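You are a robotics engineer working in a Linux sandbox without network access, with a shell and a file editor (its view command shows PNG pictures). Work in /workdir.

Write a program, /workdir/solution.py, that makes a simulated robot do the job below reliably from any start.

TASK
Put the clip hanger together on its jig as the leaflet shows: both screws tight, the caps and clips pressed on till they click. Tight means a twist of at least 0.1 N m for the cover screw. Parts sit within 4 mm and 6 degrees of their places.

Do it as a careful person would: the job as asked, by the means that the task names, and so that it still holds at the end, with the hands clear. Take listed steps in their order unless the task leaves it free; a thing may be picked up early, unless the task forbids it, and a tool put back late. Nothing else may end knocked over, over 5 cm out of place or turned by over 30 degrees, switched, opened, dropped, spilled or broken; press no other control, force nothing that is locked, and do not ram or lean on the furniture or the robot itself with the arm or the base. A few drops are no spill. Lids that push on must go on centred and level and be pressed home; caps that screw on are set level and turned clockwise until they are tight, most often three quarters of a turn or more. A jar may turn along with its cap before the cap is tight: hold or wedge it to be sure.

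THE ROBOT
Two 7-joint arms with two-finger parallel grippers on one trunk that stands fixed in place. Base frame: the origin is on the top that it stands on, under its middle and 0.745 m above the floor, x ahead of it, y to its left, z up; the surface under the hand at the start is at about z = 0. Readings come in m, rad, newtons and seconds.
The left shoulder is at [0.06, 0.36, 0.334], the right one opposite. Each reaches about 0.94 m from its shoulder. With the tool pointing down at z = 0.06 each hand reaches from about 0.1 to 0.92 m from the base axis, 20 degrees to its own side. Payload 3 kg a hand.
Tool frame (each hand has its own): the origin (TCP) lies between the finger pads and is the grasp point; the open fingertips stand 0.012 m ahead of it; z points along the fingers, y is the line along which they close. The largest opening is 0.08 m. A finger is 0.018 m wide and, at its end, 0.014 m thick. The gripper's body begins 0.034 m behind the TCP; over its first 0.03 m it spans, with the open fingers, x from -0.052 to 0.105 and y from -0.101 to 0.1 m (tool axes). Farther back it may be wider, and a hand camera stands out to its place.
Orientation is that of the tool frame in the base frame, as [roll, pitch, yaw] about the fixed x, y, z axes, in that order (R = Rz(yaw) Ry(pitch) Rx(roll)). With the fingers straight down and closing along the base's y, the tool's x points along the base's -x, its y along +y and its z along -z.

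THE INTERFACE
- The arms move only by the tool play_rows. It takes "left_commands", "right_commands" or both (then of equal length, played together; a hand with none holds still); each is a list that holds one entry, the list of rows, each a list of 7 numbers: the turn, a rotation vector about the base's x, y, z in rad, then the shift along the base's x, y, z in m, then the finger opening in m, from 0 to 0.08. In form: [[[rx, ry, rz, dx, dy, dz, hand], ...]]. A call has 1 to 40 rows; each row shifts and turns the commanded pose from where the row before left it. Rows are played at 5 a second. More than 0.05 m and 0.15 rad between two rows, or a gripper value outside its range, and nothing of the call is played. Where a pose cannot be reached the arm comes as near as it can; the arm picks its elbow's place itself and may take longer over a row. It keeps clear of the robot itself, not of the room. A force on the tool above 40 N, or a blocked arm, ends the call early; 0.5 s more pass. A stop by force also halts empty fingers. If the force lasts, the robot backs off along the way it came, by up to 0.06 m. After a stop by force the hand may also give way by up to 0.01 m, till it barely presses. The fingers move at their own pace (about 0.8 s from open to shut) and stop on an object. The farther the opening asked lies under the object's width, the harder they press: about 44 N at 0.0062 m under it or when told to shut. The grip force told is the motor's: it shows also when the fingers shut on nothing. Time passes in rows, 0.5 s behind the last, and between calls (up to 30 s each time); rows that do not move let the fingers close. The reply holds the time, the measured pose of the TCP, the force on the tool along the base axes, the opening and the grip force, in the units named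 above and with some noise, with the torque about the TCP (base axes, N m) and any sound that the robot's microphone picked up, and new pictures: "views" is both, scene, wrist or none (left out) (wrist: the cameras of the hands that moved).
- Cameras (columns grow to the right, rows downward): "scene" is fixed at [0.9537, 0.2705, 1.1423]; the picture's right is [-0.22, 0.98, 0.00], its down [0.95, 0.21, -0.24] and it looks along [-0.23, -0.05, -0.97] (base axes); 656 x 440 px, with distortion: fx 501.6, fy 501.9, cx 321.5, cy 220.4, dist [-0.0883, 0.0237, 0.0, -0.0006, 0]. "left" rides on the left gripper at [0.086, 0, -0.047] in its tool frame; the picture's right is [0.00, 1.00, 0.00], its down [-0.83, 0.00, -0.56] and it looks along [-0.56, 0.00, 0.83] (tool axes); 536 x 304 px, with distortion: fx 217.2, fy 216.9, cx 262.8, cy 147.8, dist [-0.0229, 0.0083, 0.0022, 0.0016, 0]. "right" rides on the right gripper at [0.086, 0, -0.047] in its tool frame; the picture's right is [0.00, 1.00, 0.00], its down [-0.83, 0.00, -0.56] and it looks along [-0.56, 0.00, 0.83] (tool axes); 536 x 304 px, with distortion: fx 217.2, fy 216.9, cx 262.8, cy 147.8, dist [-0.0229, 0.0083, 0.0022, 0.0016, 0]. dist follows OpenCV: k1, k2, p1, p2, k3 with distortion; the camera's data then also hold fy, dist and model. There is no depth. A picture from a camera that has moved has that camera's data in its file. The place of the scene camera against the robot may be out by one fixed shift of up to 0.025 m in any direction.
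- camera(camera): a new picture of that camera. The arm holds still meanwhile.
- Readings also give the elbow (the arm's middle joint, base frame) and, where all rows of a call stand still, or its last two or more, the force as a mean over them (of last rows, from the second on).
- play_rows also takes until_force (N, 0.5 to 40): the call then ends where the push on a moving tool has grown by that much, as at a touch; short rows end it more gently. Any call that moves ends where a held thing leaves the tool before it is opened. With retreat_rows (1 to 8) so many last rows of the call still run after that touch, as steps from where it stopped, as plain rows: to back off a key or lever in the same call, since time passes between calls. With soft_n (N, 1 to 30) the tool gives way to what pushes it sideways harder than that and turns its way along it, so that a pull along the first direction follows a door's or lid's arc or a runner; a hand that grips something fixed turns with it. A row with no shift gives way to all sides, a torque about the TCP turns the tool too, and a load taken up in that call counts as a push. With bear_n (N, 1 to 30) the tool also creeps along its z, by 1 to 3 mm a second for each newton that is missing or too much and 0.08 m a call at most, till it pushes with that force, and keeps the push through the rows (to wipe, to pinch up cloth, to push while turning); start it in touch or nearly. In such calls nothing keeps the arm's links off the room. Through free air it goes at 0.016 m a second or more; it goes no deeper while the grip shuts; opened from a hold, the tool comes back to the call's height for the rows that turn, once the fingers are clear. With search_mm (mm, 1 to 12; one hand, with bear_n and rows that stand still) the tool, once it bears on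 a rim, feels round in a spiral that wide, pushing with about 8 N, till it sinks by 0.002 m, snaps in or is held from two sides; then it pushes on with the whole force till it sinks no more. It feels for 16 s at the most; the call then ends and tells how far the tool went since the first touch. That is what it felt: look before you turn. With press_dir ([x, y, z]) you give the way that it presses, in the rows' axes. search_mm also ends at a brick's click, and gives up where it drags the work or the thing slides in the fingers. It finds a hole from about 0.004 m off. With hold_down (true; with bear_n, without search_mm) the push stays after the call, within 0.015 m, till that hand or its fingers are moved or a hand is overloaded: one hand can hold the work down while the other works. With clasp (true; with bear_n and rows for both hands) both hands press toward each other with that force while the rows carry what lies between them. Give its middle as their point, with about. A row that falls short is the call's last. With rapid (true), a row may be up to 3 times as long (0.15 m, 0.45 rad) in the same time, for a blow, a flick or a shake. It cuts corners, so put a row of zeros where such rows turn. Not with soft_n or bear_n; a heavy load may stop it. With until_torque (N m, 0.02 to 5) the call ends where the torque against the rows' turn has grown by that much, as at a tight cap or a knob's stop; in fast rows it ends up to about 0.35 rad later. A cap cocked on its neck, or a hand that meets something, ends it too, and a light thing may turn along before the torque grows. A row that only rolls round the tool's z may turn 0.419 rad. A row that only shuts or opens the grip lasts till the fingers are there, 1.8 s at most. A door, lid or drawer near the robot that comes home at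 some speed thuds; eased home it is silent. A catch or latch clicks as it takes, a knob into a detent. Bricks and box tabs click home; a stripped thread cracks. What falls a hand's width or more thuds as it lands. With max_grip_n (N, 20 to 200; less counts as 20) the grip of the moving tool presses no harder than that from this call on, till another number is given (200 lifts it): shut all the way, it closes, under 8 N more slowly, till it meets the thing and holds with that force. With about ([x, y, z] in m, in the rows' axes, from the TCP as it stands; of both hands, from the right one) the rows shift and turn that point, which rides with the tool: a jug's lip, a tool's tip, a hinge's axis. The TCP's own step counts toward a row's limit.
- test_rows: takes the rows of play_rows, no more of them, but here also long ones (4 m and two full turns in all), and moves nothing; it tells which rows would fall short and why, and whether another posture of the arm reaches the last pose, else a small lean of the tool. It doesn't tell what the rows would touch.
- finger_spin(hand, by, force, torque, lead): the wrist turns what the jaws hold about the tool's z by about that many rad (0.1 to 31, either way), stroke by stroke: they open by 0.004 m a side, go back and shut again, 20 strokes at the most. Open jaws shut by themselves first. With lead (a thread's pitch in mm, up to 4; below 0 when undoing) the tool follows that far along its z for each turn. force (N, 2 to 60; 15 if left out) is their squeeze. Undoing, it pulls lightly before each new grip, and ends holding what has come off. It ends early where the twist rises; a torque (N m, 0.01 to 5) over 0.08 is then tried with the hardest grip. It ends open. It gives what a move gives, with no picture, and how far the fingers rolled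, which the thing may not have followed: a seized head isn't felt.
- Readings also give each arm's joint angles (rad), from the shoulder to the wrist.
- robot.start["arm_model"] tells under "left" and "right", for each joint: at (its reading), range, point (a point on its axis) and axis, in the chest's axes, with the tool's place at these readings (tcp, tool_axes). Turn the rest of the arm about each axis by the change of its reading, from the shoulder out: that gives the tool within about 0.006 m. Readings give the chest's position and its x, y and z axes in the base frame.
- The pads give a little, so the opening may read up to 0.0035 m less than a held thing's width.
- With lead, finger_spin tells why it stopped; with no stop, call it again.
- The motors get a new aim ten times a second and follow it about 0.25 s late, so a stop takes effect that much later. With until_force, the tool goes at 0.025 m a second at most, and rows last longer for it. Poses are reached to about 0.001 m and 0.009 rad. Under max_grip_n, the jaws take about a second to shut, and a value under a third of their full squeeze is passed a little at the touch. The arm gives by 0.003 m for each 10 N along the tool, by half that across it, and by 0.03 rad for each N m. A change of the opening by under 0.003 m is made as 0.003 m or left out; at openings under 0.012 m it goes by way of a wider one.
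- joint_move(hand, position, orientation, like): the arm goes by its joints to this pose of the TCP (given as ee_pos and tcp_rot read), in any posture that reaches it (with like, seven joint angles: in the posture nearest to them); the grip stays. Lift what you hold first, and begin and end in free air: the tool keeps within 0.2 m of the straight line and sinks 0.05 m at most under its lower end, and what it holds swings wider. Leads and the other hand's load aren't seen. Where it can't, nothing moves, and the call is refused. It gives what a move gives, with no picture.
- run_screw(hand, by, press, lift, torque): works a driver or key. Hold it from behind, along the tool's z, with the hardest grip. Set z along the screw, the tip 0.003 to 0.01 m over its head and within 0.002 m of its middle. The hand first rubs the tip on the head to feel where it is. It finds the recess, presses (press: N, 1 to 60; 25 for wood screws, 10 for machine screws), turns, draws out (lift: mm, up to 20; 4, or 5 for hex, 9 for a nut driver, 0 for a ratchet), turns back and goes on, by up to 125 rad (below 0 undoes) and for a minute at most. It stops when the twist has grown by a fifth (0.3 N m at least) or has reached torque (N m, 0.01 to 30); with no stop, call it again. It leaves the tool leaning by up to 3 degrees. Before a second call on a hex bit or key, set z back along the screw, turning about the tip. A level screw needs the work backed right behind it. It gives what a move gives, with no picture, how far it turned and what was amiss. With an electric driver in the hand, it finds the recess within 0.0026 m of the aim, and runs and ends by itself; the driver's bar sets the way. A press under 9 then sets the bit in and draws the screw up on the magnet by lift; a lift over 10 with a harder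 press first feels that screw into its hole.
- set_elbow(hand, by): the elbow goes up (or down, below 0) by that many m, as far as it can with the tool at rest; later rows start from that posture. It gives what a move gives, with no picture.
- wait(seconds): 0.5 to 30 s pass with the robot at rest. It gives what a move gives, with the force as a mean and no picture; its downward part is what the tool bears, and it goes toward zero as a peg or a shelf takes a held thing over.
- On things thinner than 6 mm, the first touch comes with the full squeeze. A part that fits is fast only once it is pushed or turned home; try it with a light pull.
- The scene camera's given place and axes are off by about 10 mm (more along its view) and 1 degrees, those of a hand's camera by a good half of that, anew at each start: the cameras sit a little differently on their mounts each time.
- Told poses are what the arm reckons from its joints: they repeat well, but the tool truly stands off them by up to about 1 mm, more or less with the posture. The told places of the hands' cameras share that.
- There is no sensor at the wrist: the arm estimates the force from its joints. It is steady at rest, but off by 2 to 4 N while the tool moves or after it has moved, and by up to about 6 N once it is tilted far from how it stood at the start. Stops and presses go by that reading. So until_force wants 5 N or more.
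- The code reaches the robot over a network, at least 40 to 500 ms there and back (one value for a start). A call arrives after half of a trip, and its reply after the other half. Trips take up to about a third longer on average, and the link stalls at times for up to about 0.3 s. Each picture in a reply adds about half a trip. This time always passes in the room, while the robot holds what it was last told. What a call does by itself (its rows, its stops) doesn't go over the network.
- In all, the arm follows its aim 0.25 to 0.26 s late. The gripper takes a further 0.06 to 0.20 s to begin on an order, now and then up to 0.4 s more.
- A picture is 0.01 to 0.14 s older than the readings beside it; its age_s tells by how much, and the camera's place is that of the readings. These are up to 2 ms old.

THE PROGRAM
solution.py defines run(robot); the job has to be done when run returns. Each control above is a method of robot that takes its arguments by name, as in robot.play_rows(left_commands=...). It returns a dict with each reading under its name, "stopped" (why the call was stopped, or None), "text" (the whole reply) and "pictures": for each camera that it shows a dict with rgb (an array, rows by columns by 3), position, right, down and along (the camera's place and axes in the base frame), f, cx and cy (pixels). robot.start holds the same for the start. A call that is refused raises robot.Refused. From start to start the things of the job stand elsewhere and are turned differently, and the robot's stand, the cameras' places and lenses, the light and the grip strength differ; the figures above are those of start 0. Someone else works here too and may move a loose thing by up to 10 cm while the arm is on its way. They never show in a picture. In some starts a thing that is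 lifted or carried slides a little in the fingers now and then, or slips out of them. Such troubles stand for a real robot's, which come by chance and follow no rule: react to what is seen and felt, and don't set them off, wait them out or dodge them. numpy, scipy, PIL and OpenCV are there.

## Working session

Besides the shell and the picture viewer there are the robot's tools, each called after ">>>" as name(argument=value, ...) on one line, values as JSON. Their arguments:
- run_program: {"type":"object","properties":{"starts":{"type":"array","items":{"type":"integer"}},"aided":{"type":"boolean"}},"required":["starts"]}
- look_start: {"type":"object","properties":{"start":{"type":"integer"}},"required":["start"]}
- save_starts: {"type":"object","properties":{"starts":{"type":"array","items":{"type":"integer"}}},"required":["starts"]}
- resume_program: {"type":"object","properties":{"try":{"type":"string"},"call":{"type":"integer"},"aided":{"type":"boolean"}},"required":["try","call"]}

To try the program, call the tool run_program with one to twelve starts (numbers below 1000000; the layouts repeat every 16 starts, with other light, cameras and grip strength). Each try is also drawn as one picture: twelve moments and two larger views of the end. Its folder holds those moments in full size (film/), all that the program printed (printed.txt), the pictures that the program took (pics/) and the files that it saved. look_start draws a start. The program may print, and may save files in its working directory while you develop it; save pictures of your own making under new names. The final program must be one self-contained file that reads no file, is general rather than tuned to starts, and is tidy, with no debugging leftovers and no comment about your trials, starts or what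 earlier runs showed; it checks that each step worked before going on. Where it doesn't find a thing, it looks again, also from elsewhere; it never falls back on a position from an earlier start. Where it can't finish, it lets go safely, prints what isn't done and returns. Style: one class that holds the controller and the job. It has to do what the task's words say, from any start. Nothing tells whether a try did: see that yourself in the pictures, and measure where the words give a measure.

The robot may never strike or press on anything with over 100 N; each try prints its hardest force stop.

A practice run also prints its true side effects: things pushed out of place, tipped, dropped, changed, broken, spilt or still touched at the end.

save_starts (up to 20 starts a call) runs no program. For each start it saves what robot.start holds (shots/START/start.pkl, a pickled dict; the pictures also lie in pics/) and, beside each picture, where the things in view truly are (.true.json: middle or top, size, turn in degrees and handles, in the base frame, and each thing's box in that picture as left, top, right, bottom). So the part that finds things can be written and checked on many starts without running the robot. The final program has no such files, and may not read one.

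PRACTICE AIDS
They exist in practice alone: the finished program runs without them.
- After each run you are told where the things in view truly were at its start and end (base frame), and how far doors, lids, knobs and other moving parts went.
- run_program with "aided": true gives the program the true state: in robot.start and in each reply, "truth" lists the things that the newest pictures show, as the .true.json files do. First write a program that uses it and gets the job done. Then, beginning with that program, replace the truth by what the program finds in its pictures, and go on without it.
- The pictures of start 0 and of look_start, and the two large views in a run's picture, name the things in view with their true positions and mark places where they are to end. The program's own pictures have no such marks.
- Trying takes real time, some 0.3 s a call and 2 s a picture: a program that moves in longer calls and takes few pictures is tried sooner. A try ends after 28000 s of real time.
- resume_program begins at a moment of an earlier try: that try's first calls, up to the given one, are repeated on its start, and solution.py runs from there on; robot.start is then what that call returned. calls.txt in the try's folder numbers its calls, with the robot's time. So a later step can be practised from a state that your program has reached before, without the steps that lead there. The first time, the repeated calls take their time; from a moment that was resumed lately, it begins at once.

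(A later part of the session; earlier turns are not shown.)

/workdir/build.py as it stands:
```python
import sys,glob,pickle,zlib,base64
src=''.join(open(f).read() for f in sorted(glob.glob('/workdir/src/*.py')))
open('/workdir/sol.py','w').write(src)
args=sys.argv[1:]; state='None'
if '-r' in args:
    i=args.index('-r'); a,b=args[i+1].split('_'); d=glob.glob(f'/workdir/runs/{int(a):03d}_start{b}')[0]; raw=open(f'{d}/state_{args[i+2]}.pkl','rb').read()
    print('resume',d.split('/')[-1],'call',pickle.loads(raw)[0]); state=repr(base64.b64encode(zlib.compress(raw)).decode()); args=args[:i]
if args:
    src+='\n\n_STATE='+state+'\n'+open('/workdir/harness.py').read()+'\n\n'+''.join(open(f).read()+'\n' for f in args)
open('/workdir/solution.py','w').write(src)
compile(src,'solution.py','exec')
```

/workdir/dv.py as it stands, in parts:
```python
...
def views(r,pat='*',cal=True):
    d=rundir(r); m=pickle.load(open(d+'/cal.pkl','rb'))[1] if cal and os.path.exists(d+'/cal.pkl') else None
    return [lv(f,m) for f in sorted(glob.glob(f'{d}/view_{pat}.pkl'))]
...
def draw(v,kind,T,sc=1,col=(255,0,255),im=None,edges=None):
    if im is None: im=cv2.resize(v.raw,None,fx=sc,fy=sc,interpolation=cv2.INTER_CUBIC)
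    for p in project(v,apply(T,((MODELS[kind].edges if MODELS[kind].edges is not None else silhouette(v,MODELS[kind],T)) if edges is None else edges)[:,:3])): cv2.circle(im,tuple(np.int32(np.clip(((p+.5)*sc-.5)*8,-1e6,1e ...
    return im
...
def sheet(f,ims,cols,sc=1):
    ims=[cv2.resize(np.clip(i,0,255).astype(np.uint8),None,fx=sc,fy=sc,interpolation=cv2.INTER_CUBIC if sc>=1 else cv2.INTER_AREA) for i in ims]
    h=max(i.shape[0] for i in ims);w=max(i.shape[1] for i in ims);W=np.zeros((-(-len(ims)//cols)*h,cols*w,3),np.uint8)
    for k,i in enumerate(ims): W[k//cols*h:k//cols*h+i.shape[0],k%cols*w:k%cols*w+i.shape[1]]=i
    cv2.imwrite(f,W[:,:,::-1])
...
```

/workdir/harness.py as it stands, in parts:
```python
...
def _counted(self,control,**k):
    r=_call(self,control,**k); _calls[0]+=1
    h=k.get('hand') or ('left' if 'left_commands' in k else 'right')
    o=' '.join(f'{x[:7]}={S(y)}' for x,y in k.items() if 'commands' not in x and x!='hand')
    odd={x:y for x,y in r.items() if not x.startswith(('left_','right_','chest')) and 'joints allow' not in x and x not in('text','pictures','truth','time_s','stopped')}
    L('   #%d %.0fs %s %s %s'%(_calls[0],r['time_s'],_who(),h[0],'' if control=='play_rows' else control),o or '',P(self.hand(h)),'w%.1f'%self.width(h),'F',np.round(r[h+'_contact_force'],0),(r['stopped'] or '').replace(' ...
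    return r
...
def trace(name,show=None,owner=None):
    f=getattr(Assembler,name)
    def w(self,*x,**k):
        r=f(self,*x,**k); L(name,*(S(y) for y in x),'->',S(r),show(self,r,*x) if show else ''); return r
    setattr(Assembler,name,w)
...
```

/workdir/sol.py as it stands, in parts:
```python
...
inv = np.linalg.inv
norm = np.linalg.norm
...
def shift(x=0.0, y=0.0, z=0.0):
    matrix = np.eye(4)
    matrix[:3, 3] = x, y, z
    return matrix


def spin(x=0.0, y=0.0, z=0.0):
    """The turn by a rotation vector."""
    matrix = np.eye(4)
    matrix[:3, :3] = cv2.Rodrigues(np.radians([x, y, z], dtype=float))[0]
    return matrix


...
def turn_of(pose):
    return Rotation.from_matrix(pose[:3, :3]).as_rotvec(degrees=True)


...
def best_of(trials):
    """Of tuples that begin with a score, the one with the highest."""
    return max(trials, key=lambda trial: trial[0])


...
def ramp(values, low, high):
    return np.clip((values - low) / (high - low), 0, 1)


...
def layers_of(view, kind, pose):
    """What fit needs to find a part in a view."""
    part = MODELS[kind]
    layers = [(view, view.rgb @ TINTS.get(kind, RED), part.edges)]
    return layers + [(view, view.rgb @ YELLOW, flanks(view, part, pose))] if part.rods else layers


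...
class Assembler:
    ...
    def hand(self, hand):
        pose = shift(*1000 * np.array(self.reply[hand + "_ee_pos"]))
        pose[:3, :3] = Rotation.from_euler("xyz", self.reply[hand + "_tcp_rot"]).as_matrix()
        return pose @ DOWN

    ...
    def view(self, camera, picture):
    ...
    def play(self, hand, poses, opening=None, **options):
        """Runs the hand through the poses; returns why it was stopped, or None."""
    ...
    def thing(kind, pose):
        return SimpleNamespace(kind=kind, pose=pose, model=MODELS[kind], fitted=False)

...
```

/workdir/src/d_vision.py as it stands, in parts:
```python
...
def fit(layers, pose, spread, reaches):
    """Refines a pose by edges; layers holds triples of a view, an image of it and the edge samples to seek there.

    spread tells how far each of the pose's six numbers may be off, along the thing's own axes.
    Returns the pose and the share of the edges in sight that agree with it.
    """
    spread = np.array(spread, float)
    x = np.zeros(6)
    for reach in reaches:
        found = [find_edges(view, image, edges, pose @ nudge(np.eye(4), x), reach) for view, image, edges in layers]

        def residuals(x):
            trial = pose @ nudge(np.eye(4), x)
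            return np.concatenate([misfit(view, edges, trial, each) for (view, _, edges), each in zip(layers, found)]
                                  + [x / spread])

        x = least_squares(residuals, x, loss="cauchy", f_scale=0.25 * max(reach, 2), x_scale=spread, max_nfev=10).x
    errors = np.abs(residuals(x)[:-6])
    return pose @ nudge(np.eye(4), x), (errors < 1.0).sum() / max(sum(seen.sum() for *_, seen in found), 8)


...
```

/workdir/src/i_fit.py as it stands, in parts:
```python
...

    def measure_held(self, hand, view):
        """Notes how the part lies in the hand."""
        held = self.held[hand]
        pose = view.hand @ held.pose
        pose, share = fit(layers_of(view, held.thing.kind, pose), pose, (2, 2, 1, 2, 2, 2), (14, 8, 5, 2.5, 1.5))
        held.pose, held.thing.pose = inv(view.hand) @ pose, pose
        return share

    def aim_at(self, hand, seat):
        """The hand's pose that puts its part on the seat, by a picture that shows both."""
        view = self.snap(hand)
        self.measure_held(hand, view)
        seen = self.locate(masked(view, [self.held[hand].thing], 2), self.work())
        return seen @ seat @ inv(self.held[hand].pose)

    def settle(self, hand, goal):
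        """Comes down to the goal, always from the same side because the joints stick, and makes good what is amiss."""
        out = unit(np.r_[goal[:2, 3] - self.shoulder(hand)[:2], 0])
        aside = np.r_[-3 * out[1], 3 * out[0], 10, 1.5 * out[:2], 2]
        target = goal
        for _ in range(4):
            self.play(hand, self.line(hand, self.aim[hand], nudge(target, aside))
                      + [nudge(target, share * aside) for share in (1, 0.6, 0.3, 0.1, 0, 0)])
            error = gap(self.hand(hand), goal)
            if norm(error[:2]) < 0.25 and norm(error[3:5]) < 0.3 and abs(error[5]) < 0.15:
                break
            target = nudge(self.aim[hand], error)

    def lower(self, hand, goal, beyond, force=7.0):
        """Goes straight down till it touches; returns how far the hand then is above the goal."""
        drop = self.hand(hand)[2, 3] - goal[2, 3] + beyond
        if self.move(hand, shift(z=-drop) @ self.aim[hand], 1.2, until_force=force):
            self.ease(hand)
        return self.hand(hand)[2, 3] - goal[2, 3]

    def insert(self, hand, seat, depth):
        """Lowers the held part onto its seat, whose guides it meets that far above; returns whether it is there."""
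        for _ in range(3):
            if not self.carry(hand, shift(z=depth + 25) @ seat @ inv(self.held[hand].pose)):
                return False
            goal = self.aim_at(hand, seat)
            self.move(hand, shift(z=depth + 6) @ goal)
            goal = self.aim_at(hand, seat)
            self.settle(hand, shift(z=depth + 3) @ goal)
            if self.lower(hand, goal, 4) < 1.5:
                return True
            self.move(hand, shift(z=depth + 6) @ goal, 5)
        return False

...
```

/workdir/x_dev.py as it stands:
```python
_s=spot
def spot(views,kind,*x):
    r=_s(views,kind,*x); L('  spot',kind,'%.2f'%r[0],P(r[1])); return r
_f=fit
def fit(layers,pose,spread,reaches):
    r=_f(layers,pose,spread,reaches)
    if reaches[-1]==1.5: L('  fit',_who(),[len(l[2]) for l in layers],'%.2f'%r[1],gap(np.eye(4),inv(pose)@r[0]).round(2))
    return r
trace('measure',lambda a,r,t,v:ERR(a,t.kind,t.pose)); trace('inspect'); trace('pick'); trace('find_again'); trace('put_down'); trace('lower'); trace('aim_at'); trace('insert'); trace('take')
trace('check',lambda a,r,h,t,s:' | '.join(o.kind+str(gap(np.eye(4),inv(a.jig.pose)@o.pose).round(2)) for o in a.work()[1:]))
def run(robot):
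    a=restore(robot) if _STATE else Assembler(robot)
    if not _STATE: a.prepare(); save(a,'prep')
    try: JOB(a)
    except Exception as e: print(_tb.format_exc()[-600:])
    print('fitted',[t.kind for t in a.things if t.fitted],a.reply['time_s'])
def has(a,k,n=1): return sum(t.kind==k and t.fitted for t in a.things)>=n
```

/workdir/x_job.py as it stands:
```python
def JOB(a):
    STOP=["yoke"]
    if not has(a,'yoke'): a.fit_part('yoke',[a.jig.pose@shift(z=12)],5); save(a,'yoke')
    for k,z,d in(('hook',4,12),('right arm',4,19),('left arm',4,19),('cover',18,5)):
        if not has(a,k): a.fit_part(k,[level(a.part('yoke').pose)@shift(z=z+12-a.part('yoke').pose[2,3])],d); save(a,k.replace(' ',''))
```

>>> resume_program(try="013_start0", call=110, aided=true)

```text
start 0: the program ran to its end; ended at 480 s after 92 calls; force stops 0; side effects: hg hook is still touched; picture: runs/015_start0/film.png
truly, at the start (base frame, m): pinned yoke middle [0.85, -0.16, 0.012], turned 89.0 degrees; brass hook middle [0.473, -0.292, 0.005], turned 87.0 degrees; left hanger arm middle [0.822, 0.209, 0.017], turned 59.0 degrees; right hanger arm middle [0.734, 0.422, 0.017], turned 21.0 degrees; yoke cover middle [0.585, -0.165, 0.021], turned 180.0 degrees; cranked trouser bar middle [0.671, 0.536, 0.008], turned 180.0 degrees; cover screw middle [0.725, -0.075, 0.004], turned -48.0 degrees; cover screw middle [0.707, -0.266, 0.012], turned 18.0 degrees; domed cap middle [0.462, -0.112, 0.008], turned -164.0 degrees; trouser clip middle [0.632, 0.637, 0.007], turned 163.0 degrees; domed cap middle [0.505, 0.186, 0.008], turned -133.0 degrees; trouser clip middle [0.475, 0.336, 0.007], turned -39.0 degrees; fittings board middle [0.667, -0.205, 0.009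], turned 90.0 degrees; stubby screwdriver middle [0.501, 0.636, 0.052], turned -77.0 degrees; leaflet middle [0.307, 0.21, 0.133], turned 95.0 degrees; screwdriver stand middle [0.5, 0.638, 0.019], turned 106.0 degrees
truly, at the end (base frame, m): pinned yoke middle [0.666, 0.17, 0.024], turned 90.0 degrees; brass hook middle [0.621, 0.171, 0.04], turned 90.0 degrees; left hanger arm middle [0.822, 0.209, 0.017], turned 59.0 degrees; right hanger arm middle [0.734, 0.422, 0.017], turned 21.0 degrees; yoke cover middle [0.585, -0.165, 0.021], turned 180.0 degrees; cranked trouser bar middle [0.671, 0.536, 0.008], turned 180.0 degrees; cover screw middle [0.725, -0.075, 0.004], turned -48.0 degrees; cover screw middle [0.707, -0.266, 0.012], turned 18.0 degrees; domed cap middle [0.462, -0.112, 0.008], turned -164.0 degrees; trouser clip middle [0.632, 0.637, 0.007], turned 163.0 degrees; trouser clip middle [0.475, 0.336, 0.007], turned -39.0 degrees; leaflet middle [0.307, 0.21, 0.133], turned 95.0 degrees; fittings board middle [0.667, -0.205, 0.009], turned 90.0 degrees
0 0 [-0.8 -0.1  0.3 -0.1 -0.  -0.1]
0 0 [-0.5 -0.5  0.9  0.4  0.   0. ]
1 0 [ 0.4 -0.1 11.8 -0.2 -0.3  0.4] [ 0.2  1.3 -0.5 -0.  -1.   0.4] 10 [-1.6, -0.4, 1.5] ["left joints allow a turn about the tool's z of: [4.538, -2.269]", 'the left tool went since the first touch: [-0.0002, 0.0015, -0.0008]', 'stopped in row 2 (left hand): it sank and bears again, or is held from two sides; the commanded pose is now the measured one']
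-1 0 [-0.8  0.2  1.3  0.1 -0.1  0.1]
0 1 [ 0.5  0.3  1.2 -0.3  0.2  0.4]
0 -1 [ 0.4 -0.5  0.2 -0.1  0.   0. ]
1.5 1.5 [ 1.2  0.8 12.6  0.3  0.1 -0.2] [ 0.6  1.5  0.3 -0.2  0.1  0.1] 3 [-1.6, -1.1, 1.6] ["left joints allow a turn about the tool's z of: [4.538, -2.269]", 'the left tool went since the first touch: [-0.0006, 0.0006, -0.0114]', 'stopped in row 2 (left hand): it sank and bears again, or is held from two sides; the commanded pose is now the measured one']
-2 0 [-2.3 -0.6 12.7  0.  -0.1 -0.4] [ 0.5  1.5  0.2 -0.5 -0.2 -0.1] 7 [-0.5, -1.2, 0.7] ["left joints allow a turn about the tool's z of: [4.538, -2.443]", 'the left tool went since the first touch: [0.0015, 0.0015, -0.0002]', 'stopped in row 2 (left hand): it sank and bears again, or is held from two sides; the commanded pose is now the measured one']
0 2.5 [ 0.5  2.7 12.5 -0.3  0.1  0.1] [ 0.2  1.   0.7 -0.4  0.1  0.2] 3 [-1.7, -0.8, 1.7] ["left joints allow a turn about the tool's z of: [4.538, -2.443]", 'the left tool went since the first touch: [-0.0006, -0.0015, -0.0118]', 'stopped in row 2 (left hand): it sank and bears again, or is held from two sides; the commanded pose is now the measured one']
fitted ['yoke'] 480.1
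```

```bash
cd /workdir
cat > ed.py <<'E'
def sub(f,a,b):
    f='/workdir/'+f; s=open(f).read(); assert s.count(a)==1,(f,a,s.count(a)); open(f,'w').write(s.replace(a,b))
def between(f,a,b,new):
    f='/workdir/'+f; s=open(f).read(); i=s.index(a); j=s.index(b,i) if b else len(s); open(f,'w').write(s[:i]+new+s[j:])
E
python3 - <<'E'
from ed import *
sub('src/i_fit.py','for _ in range(4):\n            self.play','for _ in range(2):\n            self.play')
sub('src/i_fit.py','norm(error[:2]) < 0.25 and norm(error[3:5]) < 0.3 and abs(error[5]) < 0.15','norm(error[:2]) < 0.45 and norm(error[3:5]) < 0.4 and abs(error[5]) < 0.25')
sub('src/i_fit.py','''    def insert(self''','''    def feel(self, hand, goal, reach=3.0, force=10.0):
        """Feels round for the way down; returns how far the hand then is above the goal."""
        self.play(hand, [self.aim[hand]] * 2, bear_n=force, search_mm=reach)
        self.aim[hand] = self.hand(hand)
        return self.hand(hand)[2, 3] - goal[2, 3]

    def insert(self''')
sub('src/i_fit.py','if self.lower(hand, goal, 4) < 1.5:','if self.lower(hand, goal, 4) < 2 or self.feel(hand, goal) < 2 or self.feel(hand, goal) < 2:')
sub('harness.py',"trace('lower');","trace('lower'); trace('feel');")
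sub('harness.py',"if not x.startswith(('left_','right_','chest'))","if not x.startswith(('left_','right_','chest','stopped in'))")
sub('harness.py',".split('; the commanded')[0]",".replace('it sank and bears again, or is held from two sides','SANK').split('; the commanded')[0]")
E
python3 build.py x_dev.py x_job.py -r 13_0 yoke
```

```text
resume 013_start0 call 110Traceback (most recent call last):
  File "<stdin>", line 12, in <module>
  File "/workdir/ed.py", line 2, in sub
    f='/workdir/'+f; s=open(f).read(); assert s.count(a)==1,(f,a,s.count(a)); open(f,'w').write(s.replace(a,b))
                                              ^^^^^^^^^^^^^
AssertionError: ('/workdir/harness.py', "trace('lower');", 0)
```

>>> resume_program(try="013_start0", call=110, aided=true)

```text
start 0: the program ran to its end; ended at 949 s after 242 calls; force stops 0; side effects: none; picture: runs/016_start0/film.png
truly, at the start (base frame, m): pinned yoke middle [0.85, -0.16, 0.012], turned 89.0 degrees; brass hook middle [0.473, -0.292, 0.005], turned 87.0 degrees; left hanger arm middle [0.822, 0.209, 0.017], turned 59.0 degrees; right hanger arm middle [0.734, 0.422, 0.017], turned 21.0 degrees; yoke cover middle [0.585, -0.165, 0.021], turned 180.0 degrees; cranked trouser bar middle [0.671, 0.536, 0.008], turned 180.0 degrees; cover screw middle [0.725, -0.075, 0.004], turned -48.0 degrees; cover screw middle [0.707, -0.266, 0.012], turned 18.0 degrees; domed cap middle [0.462, -0.112, 0.008], turned -164.0 degrees; trouser clip middle [0.632, 0.637, 0.007], turned 163.0 degrees; domed cap middle [0.505, 0.186, 0.008], turned -133.0 degrees; trouser clip middle [0.475, 0.336, 0.007], turned -39.0 degrees; fittings board middle [0.667, -0.205, 0.009], turned 90.0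 degrees; stubby screwdriver middle [0.501, 0.636, 0.052], turned -77.0 degrees; leaflet middle [0.307, 0.21, 0.133], turned 95.0 degrees; screwdriver stand middle [0.5, 0.638, 0.019], turned 106.0 degrees
truly, at the end (base frame, m): pinned yoke middle [0.664, 0.164, 0.025], turned 90.0 degrees; brass hook middle [0.62, 0.17, 0.024], turned 83.0 degrees; left hanger arm middle [0.822, 0.209, 0.017], turned 59.0 degrees; right hanger arm middle [0.713, 0.447, 0.017], turned 59.0 degrees; yoke cover middle [0.585, -0.165, 0.021], turned 180.0 degrees; cranked trouser bar middle [0.671, 0.536, 0.008], turned 180.0 degrees; cover screw middle [0.725, -0.075, 0.004], turned -48.0 degrees; cover screw middle [0.707, -0.266, 0.012], turned 18.0 degrees; domed cap middle [0.462, -0.112, 0.008], turned -164.0 degrees; trouser clip middle [0.632, 0.637, 0.007], turned 163.0 degrees; domed cap middle [0.505, 0.186, 0.008], turned -133.0 degrees; screwdriver stand middle [0.5, 0.638, 0.019], turned 106.0 degrees; stubby screwdriver middle [0.501, 0.636, 0.052], turned -77.0 degrees; leaflet middle [0.307, 0.21, 0.133], turned 95.0 degrees
Traceback (most recent call last):
  File "solution.py", line 1449, in run
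    try: JOB(a)
         ~~~^^^
  File "solution.py", line 1458, in JOB
    if not has(a,k): a.fit_part(k,[level(a.part('yoke').pose)@shift(z=z+12-a.part('yoke').pose[2,3])],d); save(a,k.replace(' ',''))
                     ~~~~~~~~~~^^^^^^^^^^^^^^^^^^^^^^^^^^^^^^^^^^^^^^^^^^^^^^^^^^^^^^^^^^^^^^^^^^^^^^^^^
  File "solution.py", line 1366, in fit_part
    raise RuntimeError(f"the {kind} could not be fitted")
RuntimeError: the right arm could not be fitted

fitted ['yoke', 'hook'] 948.8
```

```bash
cd /workdir && python3 - <<'E'
from ed import *
s=open('harness.py').read()
sub('harness.py',"if not x.startswith(('left_','right_','chest'))","if not x.startswith(('left_','right_','chest','stopped in'))")
sub('harness.py',".split('; the commanded')[0]",".replace('it sank and bears again, or is held from two sides','SANK').split('; the commanded')[0]")
E
grep -n "trace('lower')" *.py | cut -c1-60; grep -v -E 'spot|travel|park' runs/016_start0/log.txt | cut -c1-170 | sed -n 8,75p
```

```text
solution.py:1444:trace('measure',lambda a,r,t,v:ERR(a,t.kind
x_dev.py:9:trace('measure',lambda a,r,t,v:ERR(a,t.kind,t.pos
   #115 310s pick l   (500.6 -292.0 46.2 y-3.3 t3.3) w30.1 F [-1.  1.  1.]  
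   #116 312s pick l  until_f=8 (500.0 -292.1 15.0 y-3.3 t3.2) w30.1 F [-1. -0.  1.]  
   #117 314s setfingers l   (500.0 -292.0 14.9 y-3.3 t3.2) w15.3 F [-0. -0.  1.]  
pick left hook(517.7 -292.7 0.8 y86.8 t3.5) {pose=(0.0 16.0 15.0 y-90.0 t0.0) width=16 opening=30 suits=True cost=0.57} [v42] -> True 
take hook [(664.7 170.9 16.0 y89.9 t0.0)] -> [left (664.7 170.9 16.0 y89.9 t0.0)] 
   #119 320s aimat l  views=wrist (646.1 170.2 68.3 y-0.3 t0.4) w15.3 F [-1.  0. -1.]  
  fit measureheld [44, 74] 0.83 [ 1.04 -0.12  0.16 -0.34 -0.66  0.11]
  fit locate [167, 88] 1.00 [ 0.34 -0.03 -0.14 -0.07 -0.07  0.03]
aim_at left (664.7 170.9 16.0 y89.9 t0.0) -> (647.7 170.4 31.0 y-0.2 t0.6) 
   #120 321s insert l   (646.0 169.8 48.9 y-0.3 t0.8) w15.3 F [-2. -0.  0.]  
   #121 322s aimat l  views=wrist (645.9 169.7 48.9 y-0.3 t0.8) w15.3 F [-2. -0.  0.]  
  fit measureheld [44, 74] 0.86 [-0.03  0.19 -0.11  0.07 -0.22 -0.04]
  fit locate [165, 84] 1.00 [ 0.21  0.   -0.08 -0.12 -0.07 -0.01]
aim_at left (664.7 170.9 16.0 y89.9 t0.0) -> (647.8 170.4 31.1 y-0.2 t0.8) 
   #122 324s settle l   (648.2 170.0 46.4 y-0.3 t1.0) w15.3 F [-0.  0. -0.]  
   #123 326s settle l   (647.9 169.9 46.4 y-0.2 t0.6) w15.3 F [ 1.  0. -0.]  
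   #124 330s lower l  until_f=7.00 (648.2 170.2 31.4 y-0.2 t0.6) w15.1 F [-2.  0.  0.] row 17 (left hand): TOUCH {'stopped in row 17 (left hand)': "the force on the tool 
   #125 331s ease l   (647.3 170.0 31.3 y-0.2 t0.5) w15.1 F [-0. -0.  1.]  
lower left (647.8 170.4 31.1 y-0.2 t0.8) 4 -> 0.17 
insert left (664.7 170.9 16.0 y89.9 t0.0) 12 -> True 
   #126 333s setfingers l   (647.2 170.0 31.3 y-0.2 t0.6) w21.1 F [-0. -1.  0.]  
   #127 334s letgo l   (647.2 170.6 61.5 y-0.2 t0.6) w21.1 F [-1. -1.  2.]  
   #129 337s check l  views=wrist (669.8 171.4 94.7 y0.0 t20.3) w21.1 F [-2.  1. -1.]  
  fit locate [172] 1.00 [ 0.03  0.09  0.09 -0.05 -0.01  0.  ]
  fit check [86] 1.00 [-0.04 -0.02  0.   -0.    0.    0.12]
  fit check [44] 1.00 [-0.43  0.26 -0.12  0.15 -0.01 -0.01]
check left hook(664.4 170.5 15.9 y89.9 t0.2) (664.7 170.9 16.0 y89.9 t0.0) -> True yoke[-0.53 -0.03 12.21  0.09  0.09 -0.03] | hook[-0.92  0.25 15.88  0.15 -0.01 -0.17]
STATE hook 129
   #131 341s inspect l  views=wrist (757.8 425.3 97.9 y5.5 t20.2) w21.1 F [-1.  1. -1.]  
  fit refine [124] 1.00 [-1.14 -0.91 -5.07 -4.22 -0.61 -0.11]
  fit refine [124] 1.00 [-0.03 -0.52  0.   -0.   -0.   -0.22]
measure right arm(633.4 414.2 0.0 y21.3 t0.0) [v47] -> True err [-0.4  0.7 -0.5] yaw 0.3 tilt 0
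inspect left right arm(633.4 414.2 0.0 y21.3 t0.0) -> [v47] 
   #133 350s pick l  views=wrist (666.5 425.2 62.3 y-158.4 t0.2) w50.3 F [-1.  1.  1.]  
  fit refine [124, 124] 1.00 [-0.07  0.05  0.41  0.71  0.79 -0.24]
  fit refine [124, 124] 0.99 [-0.06 -0.06 -0.    0.    0.   -0.09]
measure right arm(633.4 414.3 0.0 y21.3 t0.0) [v47 v48] -> True err [-0.3  0.8 -0.5] yaw 0.3 tilt 0
   #134 351s pick l   (666.8 425.5 47.3 y-158.3 t0.2) w50.3 F [-1.  1.  1.]  
   #135 354s pick l  until_f=8 (667.0 425.5 16.9 y-158.4 t0.3) w50.3 F [-1. -1.  1.]  
   #136 355s setfingers l   (666.9 425.5 16.9 y-158.4 t0.3) w35.7 F [-1. -0.  1.]  
pick left right arm(633.4 414.3 0.0 y21.3 t0.0) {pose=(35.0 -1.0 16.0 y180.0 t0.0) width=36 opening=50 suits=True cost=0.57} [v47] -> True 
take right arm [(664.7 170.9 16.0 y90.0 t0.0)] -> [left (664.7 170.9 16.0 y90.0 t0.0)] 
   #137 356s raiseelbow l set_elbow by=0.30 (666.8 425.6 16.9 y-158.4 t0.3) w35.7 F [-1.  0.  1.]  {'left hand out of reach, approached as far as the arm can': 'row 1'}
   #139 360s aimat l  views=wrist (665.5 205.4 77.4 y-89.8 t0.1) w35.7 F [-1.  0.  1.]  
  fit measureheld [124] 1.00 [-0.93 -1.67  0.14 -0.05  0.35  2.26]
  fit locate [163, 78, 44] 0.97 [ 0.02 -0.29 -0.14 -0.06 -0.01  0.09]
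aim_at left (664.7 170.9 16.0 y90.0 t0.0) -> (665.6 207.1 32.8 y-92.2 t0.4) 
   #140 361s insert l   (665.5 206.2 58.9 y-92.2 t0.6) w35.7 F [-2. -1.  0.]  
   #141 362s aimat l  views=wrist (665.6 206.2 58.6 y-92.2 t0.6) w35.7 F [-1. -1.  0.]  
  fit measureheld [124] 0.93 [ 4.87 -0.29  1.98  0.6  -0.92  0.58]
  fit locate [162, 76, 44] 0.96 [-0.23  0.1  -0.13 -0.05  0.02 -0.03]
aim_at left (664.7 170.9 16.0 y90.0 t0.0) -> (665.2 202.2 30.4 y-92.9 t0.9) 
   #142 364s settle l   (665.7 201.7 53.0 y-92.5 t0.5) w35.7 F [-1. -0.  0.]  
   #143 366s settle l   (664.7 201.7 52.4 y-93.1 t1.0) w35.7 F [-1.  1.  2.]  
   #144 368s lower l  until_f=7.00 (665.1 201.7 52.2 y-93.1 t1.0) w35.7 F [0. 1. 2.] row 4 (left hand): TOUCH {'stopped in row 4 (left hand)': "the force on the tool chan
   #145 369s ease l   (664.9 201.8 52.9 y-93.1 t1.0) w35.7 F [0. 1. 1.]  
lower left (665.2 202.2 30.4 y-92.9 t0.9) 4 -> 22.54 
   #146 379s feel l  bear_n=10.00 search_=3.00 (665.5 206.5 32.9 y-92.5 t0.2) w35.7 F [-1.  0.  2.] row 2 (left hand): it sank and bears again, or is held from two sides 
   #147 385s feel l  bear_n=10.00 search_=3.00 (666.5 207.8 32.8 y-92.6 t0.3) w35.7 F [-2.  0.  0.] row 2 (left hand): it sank and bears again, or is held from two sides 
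   #148 387s insert l   (664.6 204.2 54.1 y-92.9 t0.4) w35.7 F [-0.  4. -2.]  
   #150 389s aimat l  views=wrist (666.1 200.7 75.4 y-92.9 t1.4) w35.7 F [-1. -1. -3.]  
  fit measureheld [124] 0.90 [ 0.18 -0.23 -0.23  0.32 -0.88  0.17]
  fit locate [163, 82, 44] 0.84 [-0.16 -0.25 -0.11 -0.07  0.03  0.01]
aim_at left (664.7 170.9 16.0 y90.0 t0.0) -> (665.3 202.4 30.1 y-93.0 t1.8) 
   #151 390s insert l   (665.9 200.3 57.9 y-92.9 t2.5) w35.7 F [-1.  0. -0.]  
   #152 392s aimat l  views=wrist (665.8 200.2 56.7 y-92.9 t2.3) w35.7 F [-0. -1.  0.]  
  fit measureheld [124] 0.89 [ 0.08  0.37 -0.07 -0.04  0.    0.05]
  fit locate [162, 74, 44] 0.81 [ 0.26  0.1  -0.12 -0.04  0.01  0.04]
```

View /workdir/runs/016_start0/film.png

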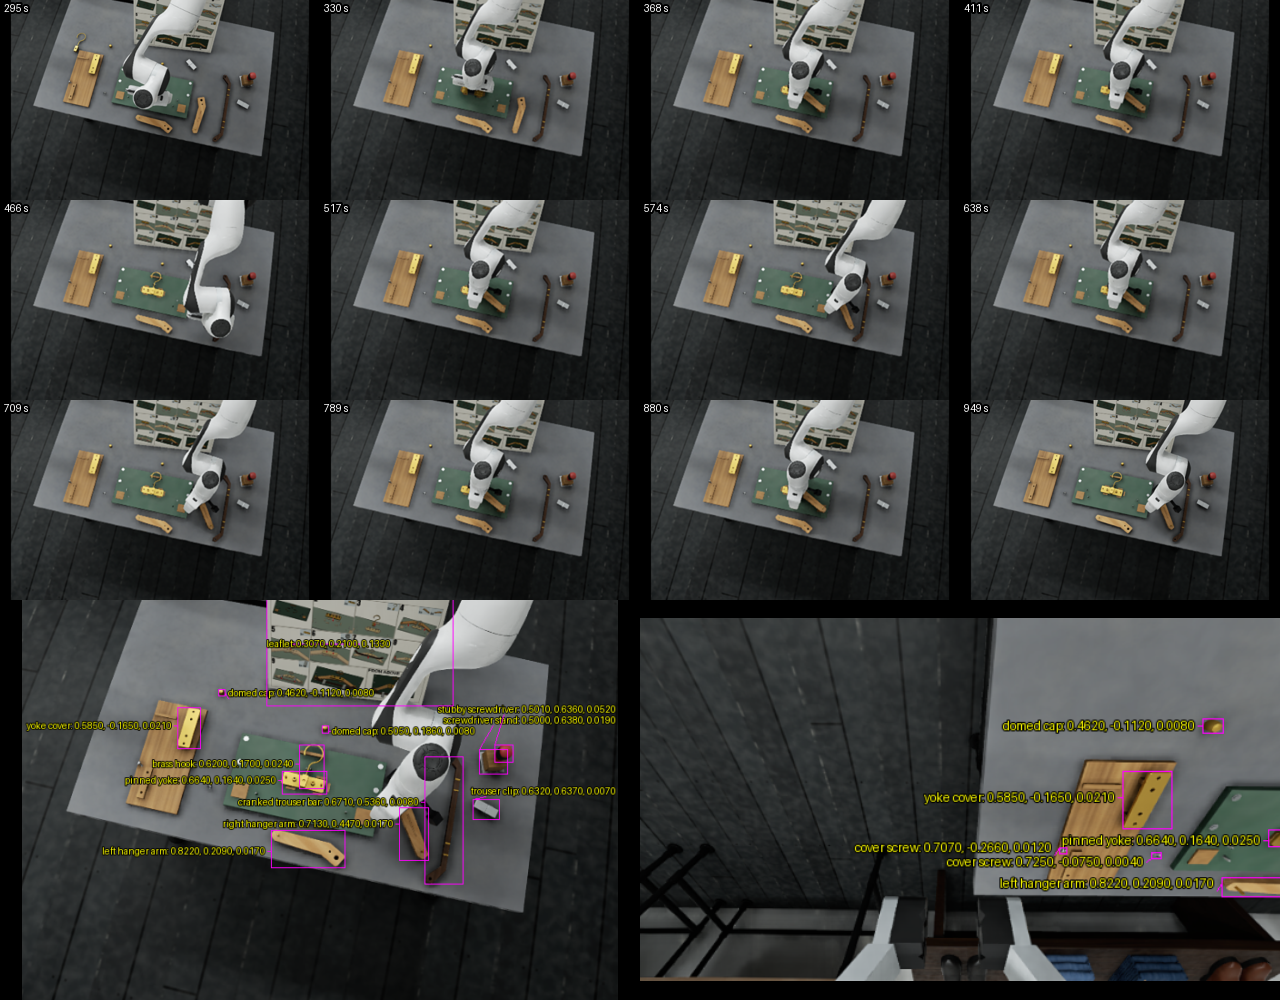

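```bash
cd /workdir && sed -i "s/trace('lower');/trace('lower'); trace('feel');/" x_dev.py && cat > t8.py <<'E'
from dv import *
np.set_printoptions(suppress=True)
vs=views('16_0','*aimat*')[2:]
ims=[]
for v in vs[1:3]:
    k,T0=v.held['left']; T=v.hand@T0
    ims.append(draw(v,k,T,2.5)[:,300:1100])
sheet('v/a.png',ims,2)
T0=vs[1].held['left'][1]
for v in vs[1:6]:
  for R in((14,8,5,2.5,1.5),(8,5,2.5,1.5),(3,2,1.5)):
    T=v.hand@T0
    T,sh=fit(layers_of(v,k,T),T,(2,2,1,2,2,2),R); T=inv(v.hand)@T
    print(v.name,R[0],'%.2f'%sh,T[:3,3].round(2),turn_of(T@spin(z=-180)).round(1),v.width)
E
python3 t8.py
```

```text
050_aimat 14 0.93 [ 31.43   0.76 -14.81] [-0.6  0.6  2.8] 35.7
050_aimat 8 1.00 [ 35.91   0.62 -16.56] [ 0.2 -0.4  2.3] 35.7
050_aimat 3 1.00 [ 35.93   0.63 -16.57] [ 0.2 -0.4  2.3] 35.7
051_aimat 14 0.89 [ 31.74   1.12 -15.26] [-0.4  1.4  3.1] 35.7
051_aimat 8 0.96 [ 36.15   0.83 -16.92] [-0.1  0.3  2.4] 35.7
051_aimat 3 0.97 [ 36.16   0.8  -16.92] [-0.1  0.3  2.4] 35.7
052_aimat 14 0.89 [ 31.58   0.71 -15.25] [-0.5  1.3  3.1] 35.7
052_aimat 8 0.99 [ 35.96   0.51 -16.91] [0.1 0.3 2.5] 35.7
052_aimat 3 0.99 [ 35.96   0.52 -16.9 ] [0.1 0.3 2.5] 35.7
053_aimat 14 0.89 [ 33.29   0.6  -12.56] [-1.1 -2.9  2.9] 35.7
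053_aimat 8 0.92 [ 36.63   0.43 -13.69] [-0.5 -3.9  2.4] 35.7
053_aimat 3 0.91 [ 36.73   0.29 -13.68] [-0.7 -4.   2.3] 35.7
054_aimat 14 0.94 [ 32.17   0.42 -12.04] [-2.1 -2.7  2.8] 35.7
054_aimat 8 1.00 [ 36.25   0.49 -13.46] [-0.6 -3.8  2.5] 35.7
054_aimat 3 1.00 [ 36.29   0.49 -13.47] [-0.6 -3.9  2.5] 35.7
```

View /workdir/v/a.png

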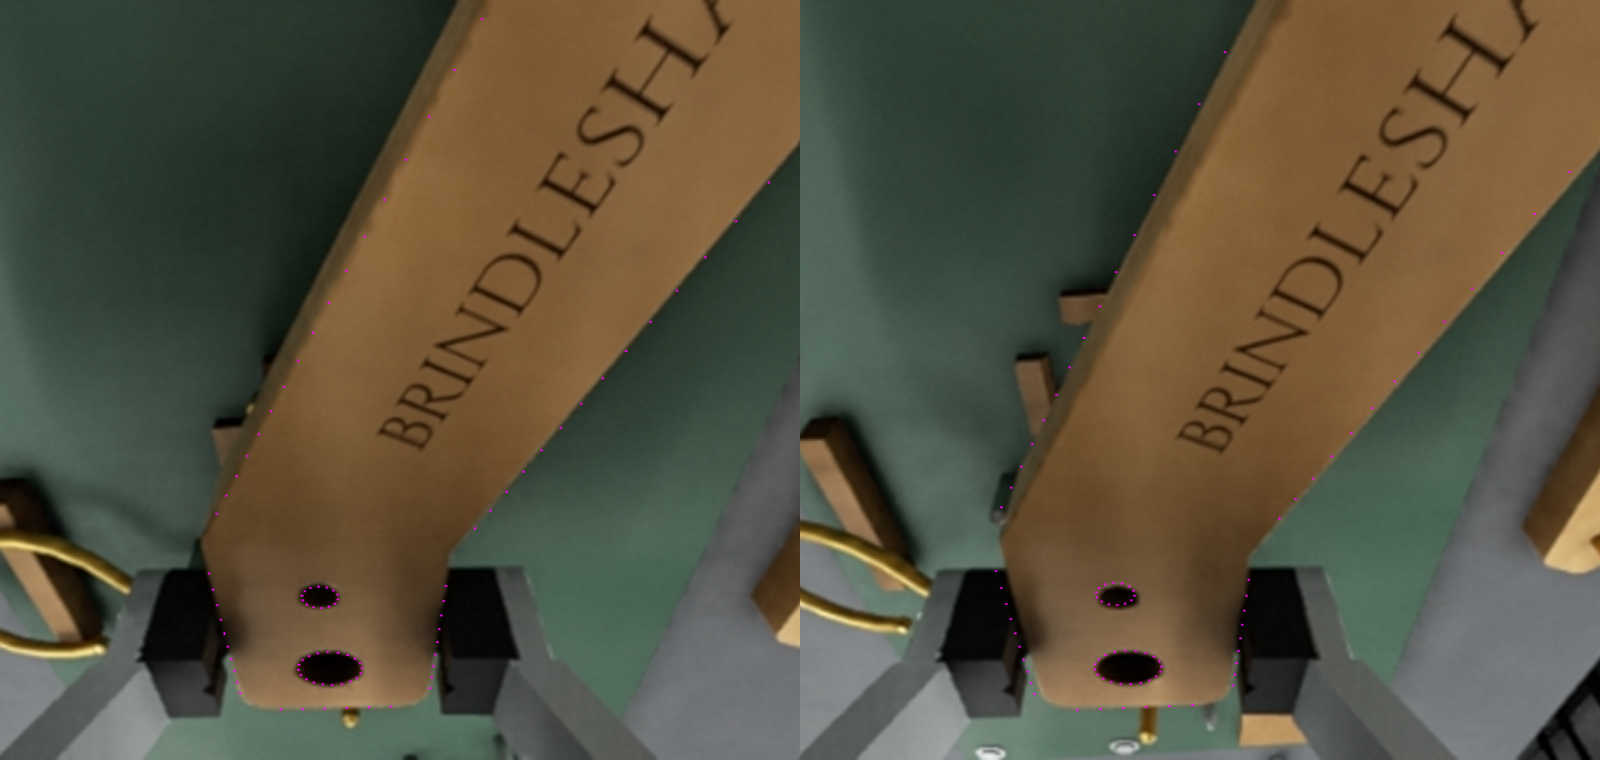

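```bash
cd /workdir && python3 - <<'E'
from ed import *
sub('src/d_vision.py','(errors < 1.0).sum()','ramp(-errors, -1.3, -0.3).sum()')
between('src/i_fit.py','    def measure_held','    def aim_at','''    def measure_held(self, hand, view):
        """Notes how the part lies in the hand, in which it may have slid; returns whether it was found there."""
        held = self.held[hand]
        trials = []
        for slides in ([(0, 0, 0)], SLIDES):
            for x, z, pitch in slides:
                pose = view.hand @ shift(x, 0, z) @ spin(y=pitch) @ held.pose
                layers = layers_of(view, held.thing.kind, pose)
                trials += [fit(layers, pose, (2, 2, 1, 2, 2, 2), reaches)[::-1] for reaches in ((4, 2, 1.5), (9, 5, 2.5, 1.5))]
            share, pose = best_of(trials)
            if share > 0.75:
                break
        if share > 0.5:
            held.pose, held.thing.pose = inv(view.hand) @ pose, pose
        return share > 0.5

''')
sub('src/b_models.py','LEVEL = ','SLIDES = [(x, z, pitch) for x in (-5, 0, 5) for z in (0, -4, -8) for pitch in (-9, 0, 9)]\nLEVEL = ')
sub('src/i_fit.py','''            if self.lower(hand, goal, 4) < 2 or self.feel(hand, goal) < 2 or self.feel(hand, goal) < 2:
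                return True
''','''            height = self.lower(hand, goal, 4)
            for _ in range(2):
                if height > 2:
                    height = self.feel(hand, goal)
            if height < depth / 2:
                return True
''')
E
python3 build.py x_dev.py x_job.py -r 16_0 hook; python3 t8.py; cat > t9.py <<'E'
from dv import *
np.set_printoptions(suppress=True)
for v in views('14_0','*aimat*')[:8]:
    k,T0=v.held['left']; T=v.hand@T0; t=time.time()
    print([round(fit(layers_of(v,k,T),T,(2,2,1,2,2,2),R)[1],2) for R in((4,2,1.5),(9,5,2.5,1.5))],time.time()-t)
E
python3 t9.py
```

```text
resume 016_start0 call 129
050_aimat 14 0.86 [ 31.43   0.76 -14.81] [-0.6  0.6  2.8] 35.7
050_aimat 8 0.91 [ 35.91   0.62 -16.56] [ 0.2 -0.4  2.3] 35.7
050_aimat 3 0.91 [ 35.93   0.63 -16.57] [ 0.2 -0.4  2.3] 35.7
051_aimat 14 0.83 [ 31.74   1.12 -15.26] [-0.4  1.4  3.1] 35.7
051_aimat 8 0.90 [ 36.15   0.83 -16.92] [-0.1  0.3  2.4] 35.7
051_aimat 3 0.90 [ 36.16   0.8  -16.92] [-0.1  0.3  2.4] 35.7
052_aimat 14 0.83 [ 31.58   0.71 -15.25] [-0.5  1.3  3.1] 35.7
052_aimat 8 0.91 [ 35.96   0.51 -16.91] [0.1 0.3 2.5] 35.7
052_aimat 3 0.91 [ 35.96   0.52 -16.9 ] [0.1 0.3 2.5] 35.7
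053_aimat 14 0.84 [ 33.29   0.6  -12.56] [-1.1 -2.9  2.9] 35.7
053_aimat 8 0.84 [ 36.63   0.43 -13.69] [-0.5 -3.9  2.4] 35.7
053_aimat 3 0.81 [ 36.73   0.29 -13.68] [-0.7 -4.   2.3] 35.7
054_aimat 14 0.88 [ 32.17   0.42 -12.04] [-2.1 -2.7  2.8] 35.7
054_aimat 8 0.92 [ 36.25   0.49 -13.46] [-0.6 -3.8  2.5] 35.7
054_aimat 3 0.92 [ 36.29   0.49 -13.47] [-0.6 -3.9  2.5] 35.7
[np.float64(0.57), np.float64(0.81)] 0.05766010284423828
[np.float64(0.81), np.float64(0.81)] 0.049576520919799805
[np.float64(0.78), np.float64(0.78)] 0.05068564414978027
[np.float64(0.57), np.float64(0.81)] 0.05088639259338379
[np.float64(0.53), np.float64(0.79)] 0.05708003044128418
[np.float64(0.58), np.float64(0.8)] 0.048082590103149414
[np.float64(0.79), np.float64(0.79)] 0.052120208740234375
[np.float64(0.69), np.float64(0.85)] 0.05639791488647461
```

>>> resume_program(try="016_start0", call=129, aided=true)

```text
start 0: the program ran to its end; ended at 709 s after 174 calls; force stops 0; side effects: none; picture: runs/017_start0/film.png
truly, at the start (base frame, m): pinned yoke middle [0.85, -0.16, 0.012], turned 89.0 degrees; brass hook middle [0.473, -0.292, 0.005], turned 87.0 degrees; left hanger arm middle [0.822, 0.209, 0.017], turned 59.0 degrees; right hanger arm middle [0.734, 0.422, 0.017], turned 21.0 degrees; yoke cover middle [0.585, -0.165, 0.021], turned 180.0 degrees; cranked trouser bar middle [0.671, 0.536, 0.008], turned 180.0 degrees; cover screw middle [0.725, -0.075, 0.004], turned -48.0 degrees; cover screw middle [0.707, -0.266, 0.012], turned 18.0 degrees; domed cap middle [0.462, -0.112, 0.008], turned -164.0 degrees; trouser clip middle [0.632, 0.637, 0.007], turned 163.0 degrees; domed cap middle [0.505, 0.186, 0.008], turned -133.0 degrees; trouser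 clip middle [0.475, 0.336, 0.007], turned -39.0 degrees; fittings board middle [0.667, -0.205, 0.009], turned 90.0 degrees; stubby screwdriver middle [0.501, 0.636, 0.052], turned -77.0 degrees; leaflet middle [0.307, 0.21, 0.133], turned 95.0 degrees; screwdriver stand middle [0.5, 0.638, 0.019], turned 106.0 degrees
truly, at the end (base frame, m): pinned yoke middle [0.665, 0.169, 0.024], turned 90.0 degrees; brass hook middle [0.62, 0.169, 0.023], turned 90.0 degrees; left hanger arm middle [0.799, 0.225, 0.025], turned 38.0 degrees; right hanger arm middle [0.693, 0.266, 0.033], turned 90.0 degrees; yoke cover middle [0.585, -0.165, 0.021], turned 180.0 degrees; cranked trouser bar middle [0.671, 0.536, 0.008], turned 180.0 degrees; cover screw middle [0.725, -0.075, 0.004], turned -48.0 degrees; cover screw middle [0.707, -0.266, 0.012], turned 18.0 degrees; domed cap middle [0.462, -0.112, 0.008], turned -164.0 degrees; trouser clip middle [0.632, 0.637, 0.007], turned 163.0 degrees; trouser clip middle [0.475, 0.336, 0.007], turned -39.0 degrees
rt('yoke').pose)@shift(z=z+12-a.part('yoke').pose[2,3])],d); save(a,k.replace(' ',''))
                     ~~~~~~~~~~^^^^^^^^^^^^^^^^^^^^^^^^^^^^^^^^^^^^^^^^^^^^^^^^^^^^^^^^^^^^^^^^^^^^^^^^^
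  File "solution.py", line 1371, in fit_part
    hand, seat = self.take(kind, seats)
                 ~~~~~~~~~^^^^^^^^^^^^^
  File "solution.py", line 1440, in w
    r=f(self,*x,**k); L(name,*(S(y) for y in x),'->',S(r),show(self,r,*x) if show else ''); return r
  File "solution.py", line 1259, in take
    raise RuntimeError(f"the {kind} could not be taken")
RuntimeError: the left arm could not be taken

fitted ['yoke', 'right arm', 'hook'] 708.5
```

```bash
cd /workdir && grep -v -E 'spot|park' runs/017_start0/log.txt | cut -c1-170 | sed -n '/STATE right/,$p' | head -60
```

```text
STATE rightarm 159
   #160 408s travel l   (820.0 210.0 101.6 y-3.9 t0.1) w41.7 F [-2. -0. -0.]  
   #161 409s inspect l  views=wrist (819.8 210.0 101.4 y-3.9 t0.1) w41.7 F [-2. -0. -0.]  
  fit refine [124] 0.99 [-0.47  0.54 -0.04  0.35 -0.01  0.13]
  fit refine [124] 0.99 [-0.16  0.58  0.   -0.    0.   -0.  ]
measure left arm(847.2 307.6 0.0 y58.7 t0.0) [v54] -> True err [-0.5  1.4 -0.5] yaw -0.3 tilt 0
inspect left left arm(847.2 307.6 0.0 y58.7 t0.0) -> [v54] 
   #162 414s travel l   (830.0 277.6 60.3 y58.5 t0.2) w49.6 F [ 0. -0.  1.]  
   #163 414s pick l  views=wrist (830.0 277.5 60.5 y58.4 t0.1) w49.6 F [ 0. -0.  1.]  
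  fit refine [124, 124] 0.99 [-0.21  0.09 -0.59  0.51  0.33 -0.12]
  fit refine [124, 124] 0.98 [-0.22  0.3   0.   -0.    0.   -0.07]
measure left arm(847.1 307.6 0.0 y58.8 t0.0) [v54 v55] -> True err [-0.6  1.3 -0.5] yaw -0.2 tilt 0
   #164 416s pick l   (829.7 277.5 45.3 y58.4 t0.2) w49.6 F [0. 0. 0.]  
   #165 419s pick l  until_f=8 (829.9 277.0 15.7 y58.4 t0.1) w49.6 F [-0. -0.  1.]  
   #166 420s setfingers l   (829.8 277.0 15.4 y58.4 t0.1) w35.5 F [-0. -0.  1.]  
pick left left arm(847.1 307.6 0.0 y58.8 t0.0) {pose=(-35.0 -1.0 16.0 y0.0 t0.0) width=36 opening=50 suits=True cost=0.57} [v54] -> True 
   #167 424s travel l   (830.1 277.6 28.5 y58.4 t0.2) w35.5 F [-0.  0.  0.]  
   #168 427s putdown l  until_f=6 (830.4 277.0 15.1 y58.4 t0.1) w35.5 F [-1.  0.  1.] row 10 (left hand): TOUCH 
   #169 428s ease l   (830.4 276.9 15.1 y58.4 t0.1) w35.5 F [-1.  0.  0.]  
   #170 430s setfingers l   (830.0 277.4 15.5 y58.4 t0.1) w43.7 F [0. 0. 0.]  
   #171 431s letgo l   (829.4 277.2 45.1 y58.4 t0.1) w43.7 F [-0. -1. -0.]  
put_down left (847.1 307.6 0.0 y58.8 t0.0) -> None 
   #172 435s travel l   (817.1 210.3 100.7 y-3.7 t0.2) w43.7 F [-0.  1.  1.]  
   #173 436s inspect l  views=wrist (817.1 210.4 100.8 y-3.6 t0.2) w43.7 F [-1.  1.  1.]  
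  fit refine [124] 0.99 [-0.37  0.55 -0.2   0.34 -0.01  0.19]
  fit refine [124] 0.98 [-0.04  0.7   0.   -0.    0.    0.06]
measure left arm(848.9 306.9 0.0 y55.8 t0.0) [v56] -> True err [-0.7  2.1 -0.5] yaw -0.2 tilt 0
inspect left left arm(848.9 306.9 0.0 y55.8 t0.0) -> [v56] 
   #174 440s travel l   (830.0 277.7 60.4 y55.9 t0.1) w49.6 F [-1.  0.  2.]  
   #175 441s pick l  views=wrist (830.0 277.7 60.6 y55.8 t0.1) w49.6 F [-1.  0.  2.]  
  fit refine [124, 124] 0.99 [-0.37  0.42  0.03  0.18 -0.18  0.17]
  fit refine [124, 124] 0.97 [-0.28  0.49  0.   -0.    0.    0.02]
measure left arm(849.0 307.1 0.0 y55.8 t0.0) [v56 v57] -> True err [-0.7  2.2 -0.5] yaw -0.2 tilt 0
   #176 442s pick l   (830.3 277.9 46.6 y55.8 t0.1) w49.6 F [-2.  1.  0.]  
   #177 445s pick l  until_f=8 (830.5 277.8 16.0 y55.8 t0.1) w49.6 F [-0.  0.  1.]  
   #178 446s setfingers l   (830.5 277.8 15.8 y55.8 t0.1) w35.5 F [-0.  0.  2.]  
pick left left arm(849.0 307.1 0.0 y55.8 t0.0) {pose=(-35.0 -1.0 16.0 y0.0 t0.0) width=36 opening=50 suits=True cost=0.57} [v56] -> True 
   #179 450s travel l   (830.4 278.5 29.3 y55.8 t0.1) w35.5 F [-1. -0.  0.]  
   #180 453s putdown l  until_f=6 (831.3 278.1 15.7 y55.8 t0.1) w35.5 F [-0.  0.  1.] row 10 (left hand): TOUCH 
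   #181 454s ease l   (830.4 278.0 15.7 y55.8 t0.1) w35.5 F [-0.  0.  0.]  
   #182 455s setfingers l   (830.4 278.0 15.7 y55.8 t0.1) w43.5 F [0. 0. 0.]  
   #183 457s letgo l   (830.0 278.0 46.3 y55.8 t0.1) w43.5 F [-1.  0. -0.]  
put_down left (849.0 307.1 0.0 y55.8 t0.0) -> None 
   #184 460s travel l   (813.3 212.1 101.4 y-3.9 t0.1) w43.5 F [-1.  0.  0.]  
   #185 461s inspect l  views=wrist (813.2 212.1 101.4 y-3.8 t0.1) w43.5 F [-0.  0.  0.]  
  fit refine [124] 0.99 [-0.4   0.49 -0.2   0.72  0.08  0.16]
  fit refine [124] 0.99 [-0.06  0.59  0.   -0.    0.    0.01]
measure left arm(849.3 306.0 0.0 y53.1 t0.0) [v58] -> True err [-0.9  1.7 -0.5] yaw 0.1 tilt 0
inspect left left arm(849.3 306.0 0.0 y53.1 t0.0) -> [v58] 
   #186 465s travel l   (827.5 277.6 60.5 y53.1 t0.4) w49.5 F [-1. -0.  2.]  
   #187 466s pick l  views=wrist (827.4 277.6 60.3 y53.0 t0.3) w49.5 F [-1. -0.  2.]  
  fit refine [124, 124] 0.98 [-0.18  0.25 -0.22  0.5  -0.03  0.07]
  fit refine [124, 124] 0.97 [-0.28  0.3   0.   -0.    0.   -0.09]
measure left arm(849.5 306.0 0.0 y53.0 t0.0) [v58 v59] -> True err [-0.8  1.7 -0.5] yaw 0.0 tilt 0
   #188 468s pick l   (828.0 277.4 46.0 y53.0 t0.4) w49.5 F [-1.  1.  3.]  
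   #189 470s pick l  until_f=8 (828.2 277.7 14.8 y53.0 t0.3) w49.5 F [-1. -1.  0.]  
   #190 471s setfingers l   (828.1 277.7 14.8 y53.0 t0.2) w35.5 F [-1. -1.  1.]  
pick left left arm(849.5 306.0 0.0 y53.0 t0.0) {pose=(-35.0 -1.0 16.0 y0.0 t0.0) width=36 opening=50 suits=True cost=0.57} [v58] -> True 
   #191 476s travel l   (827.6 276.7 28.2 y53.0 t0.3) w35.5 F [-2.  0.  1.]  
   #192 478s putdown l  until_f=6 (828.2 277.1 14.7 y53.0 t0.3) w35.5 F [-0. -0.  2.] row 10 (left hand): TOUCH 
```

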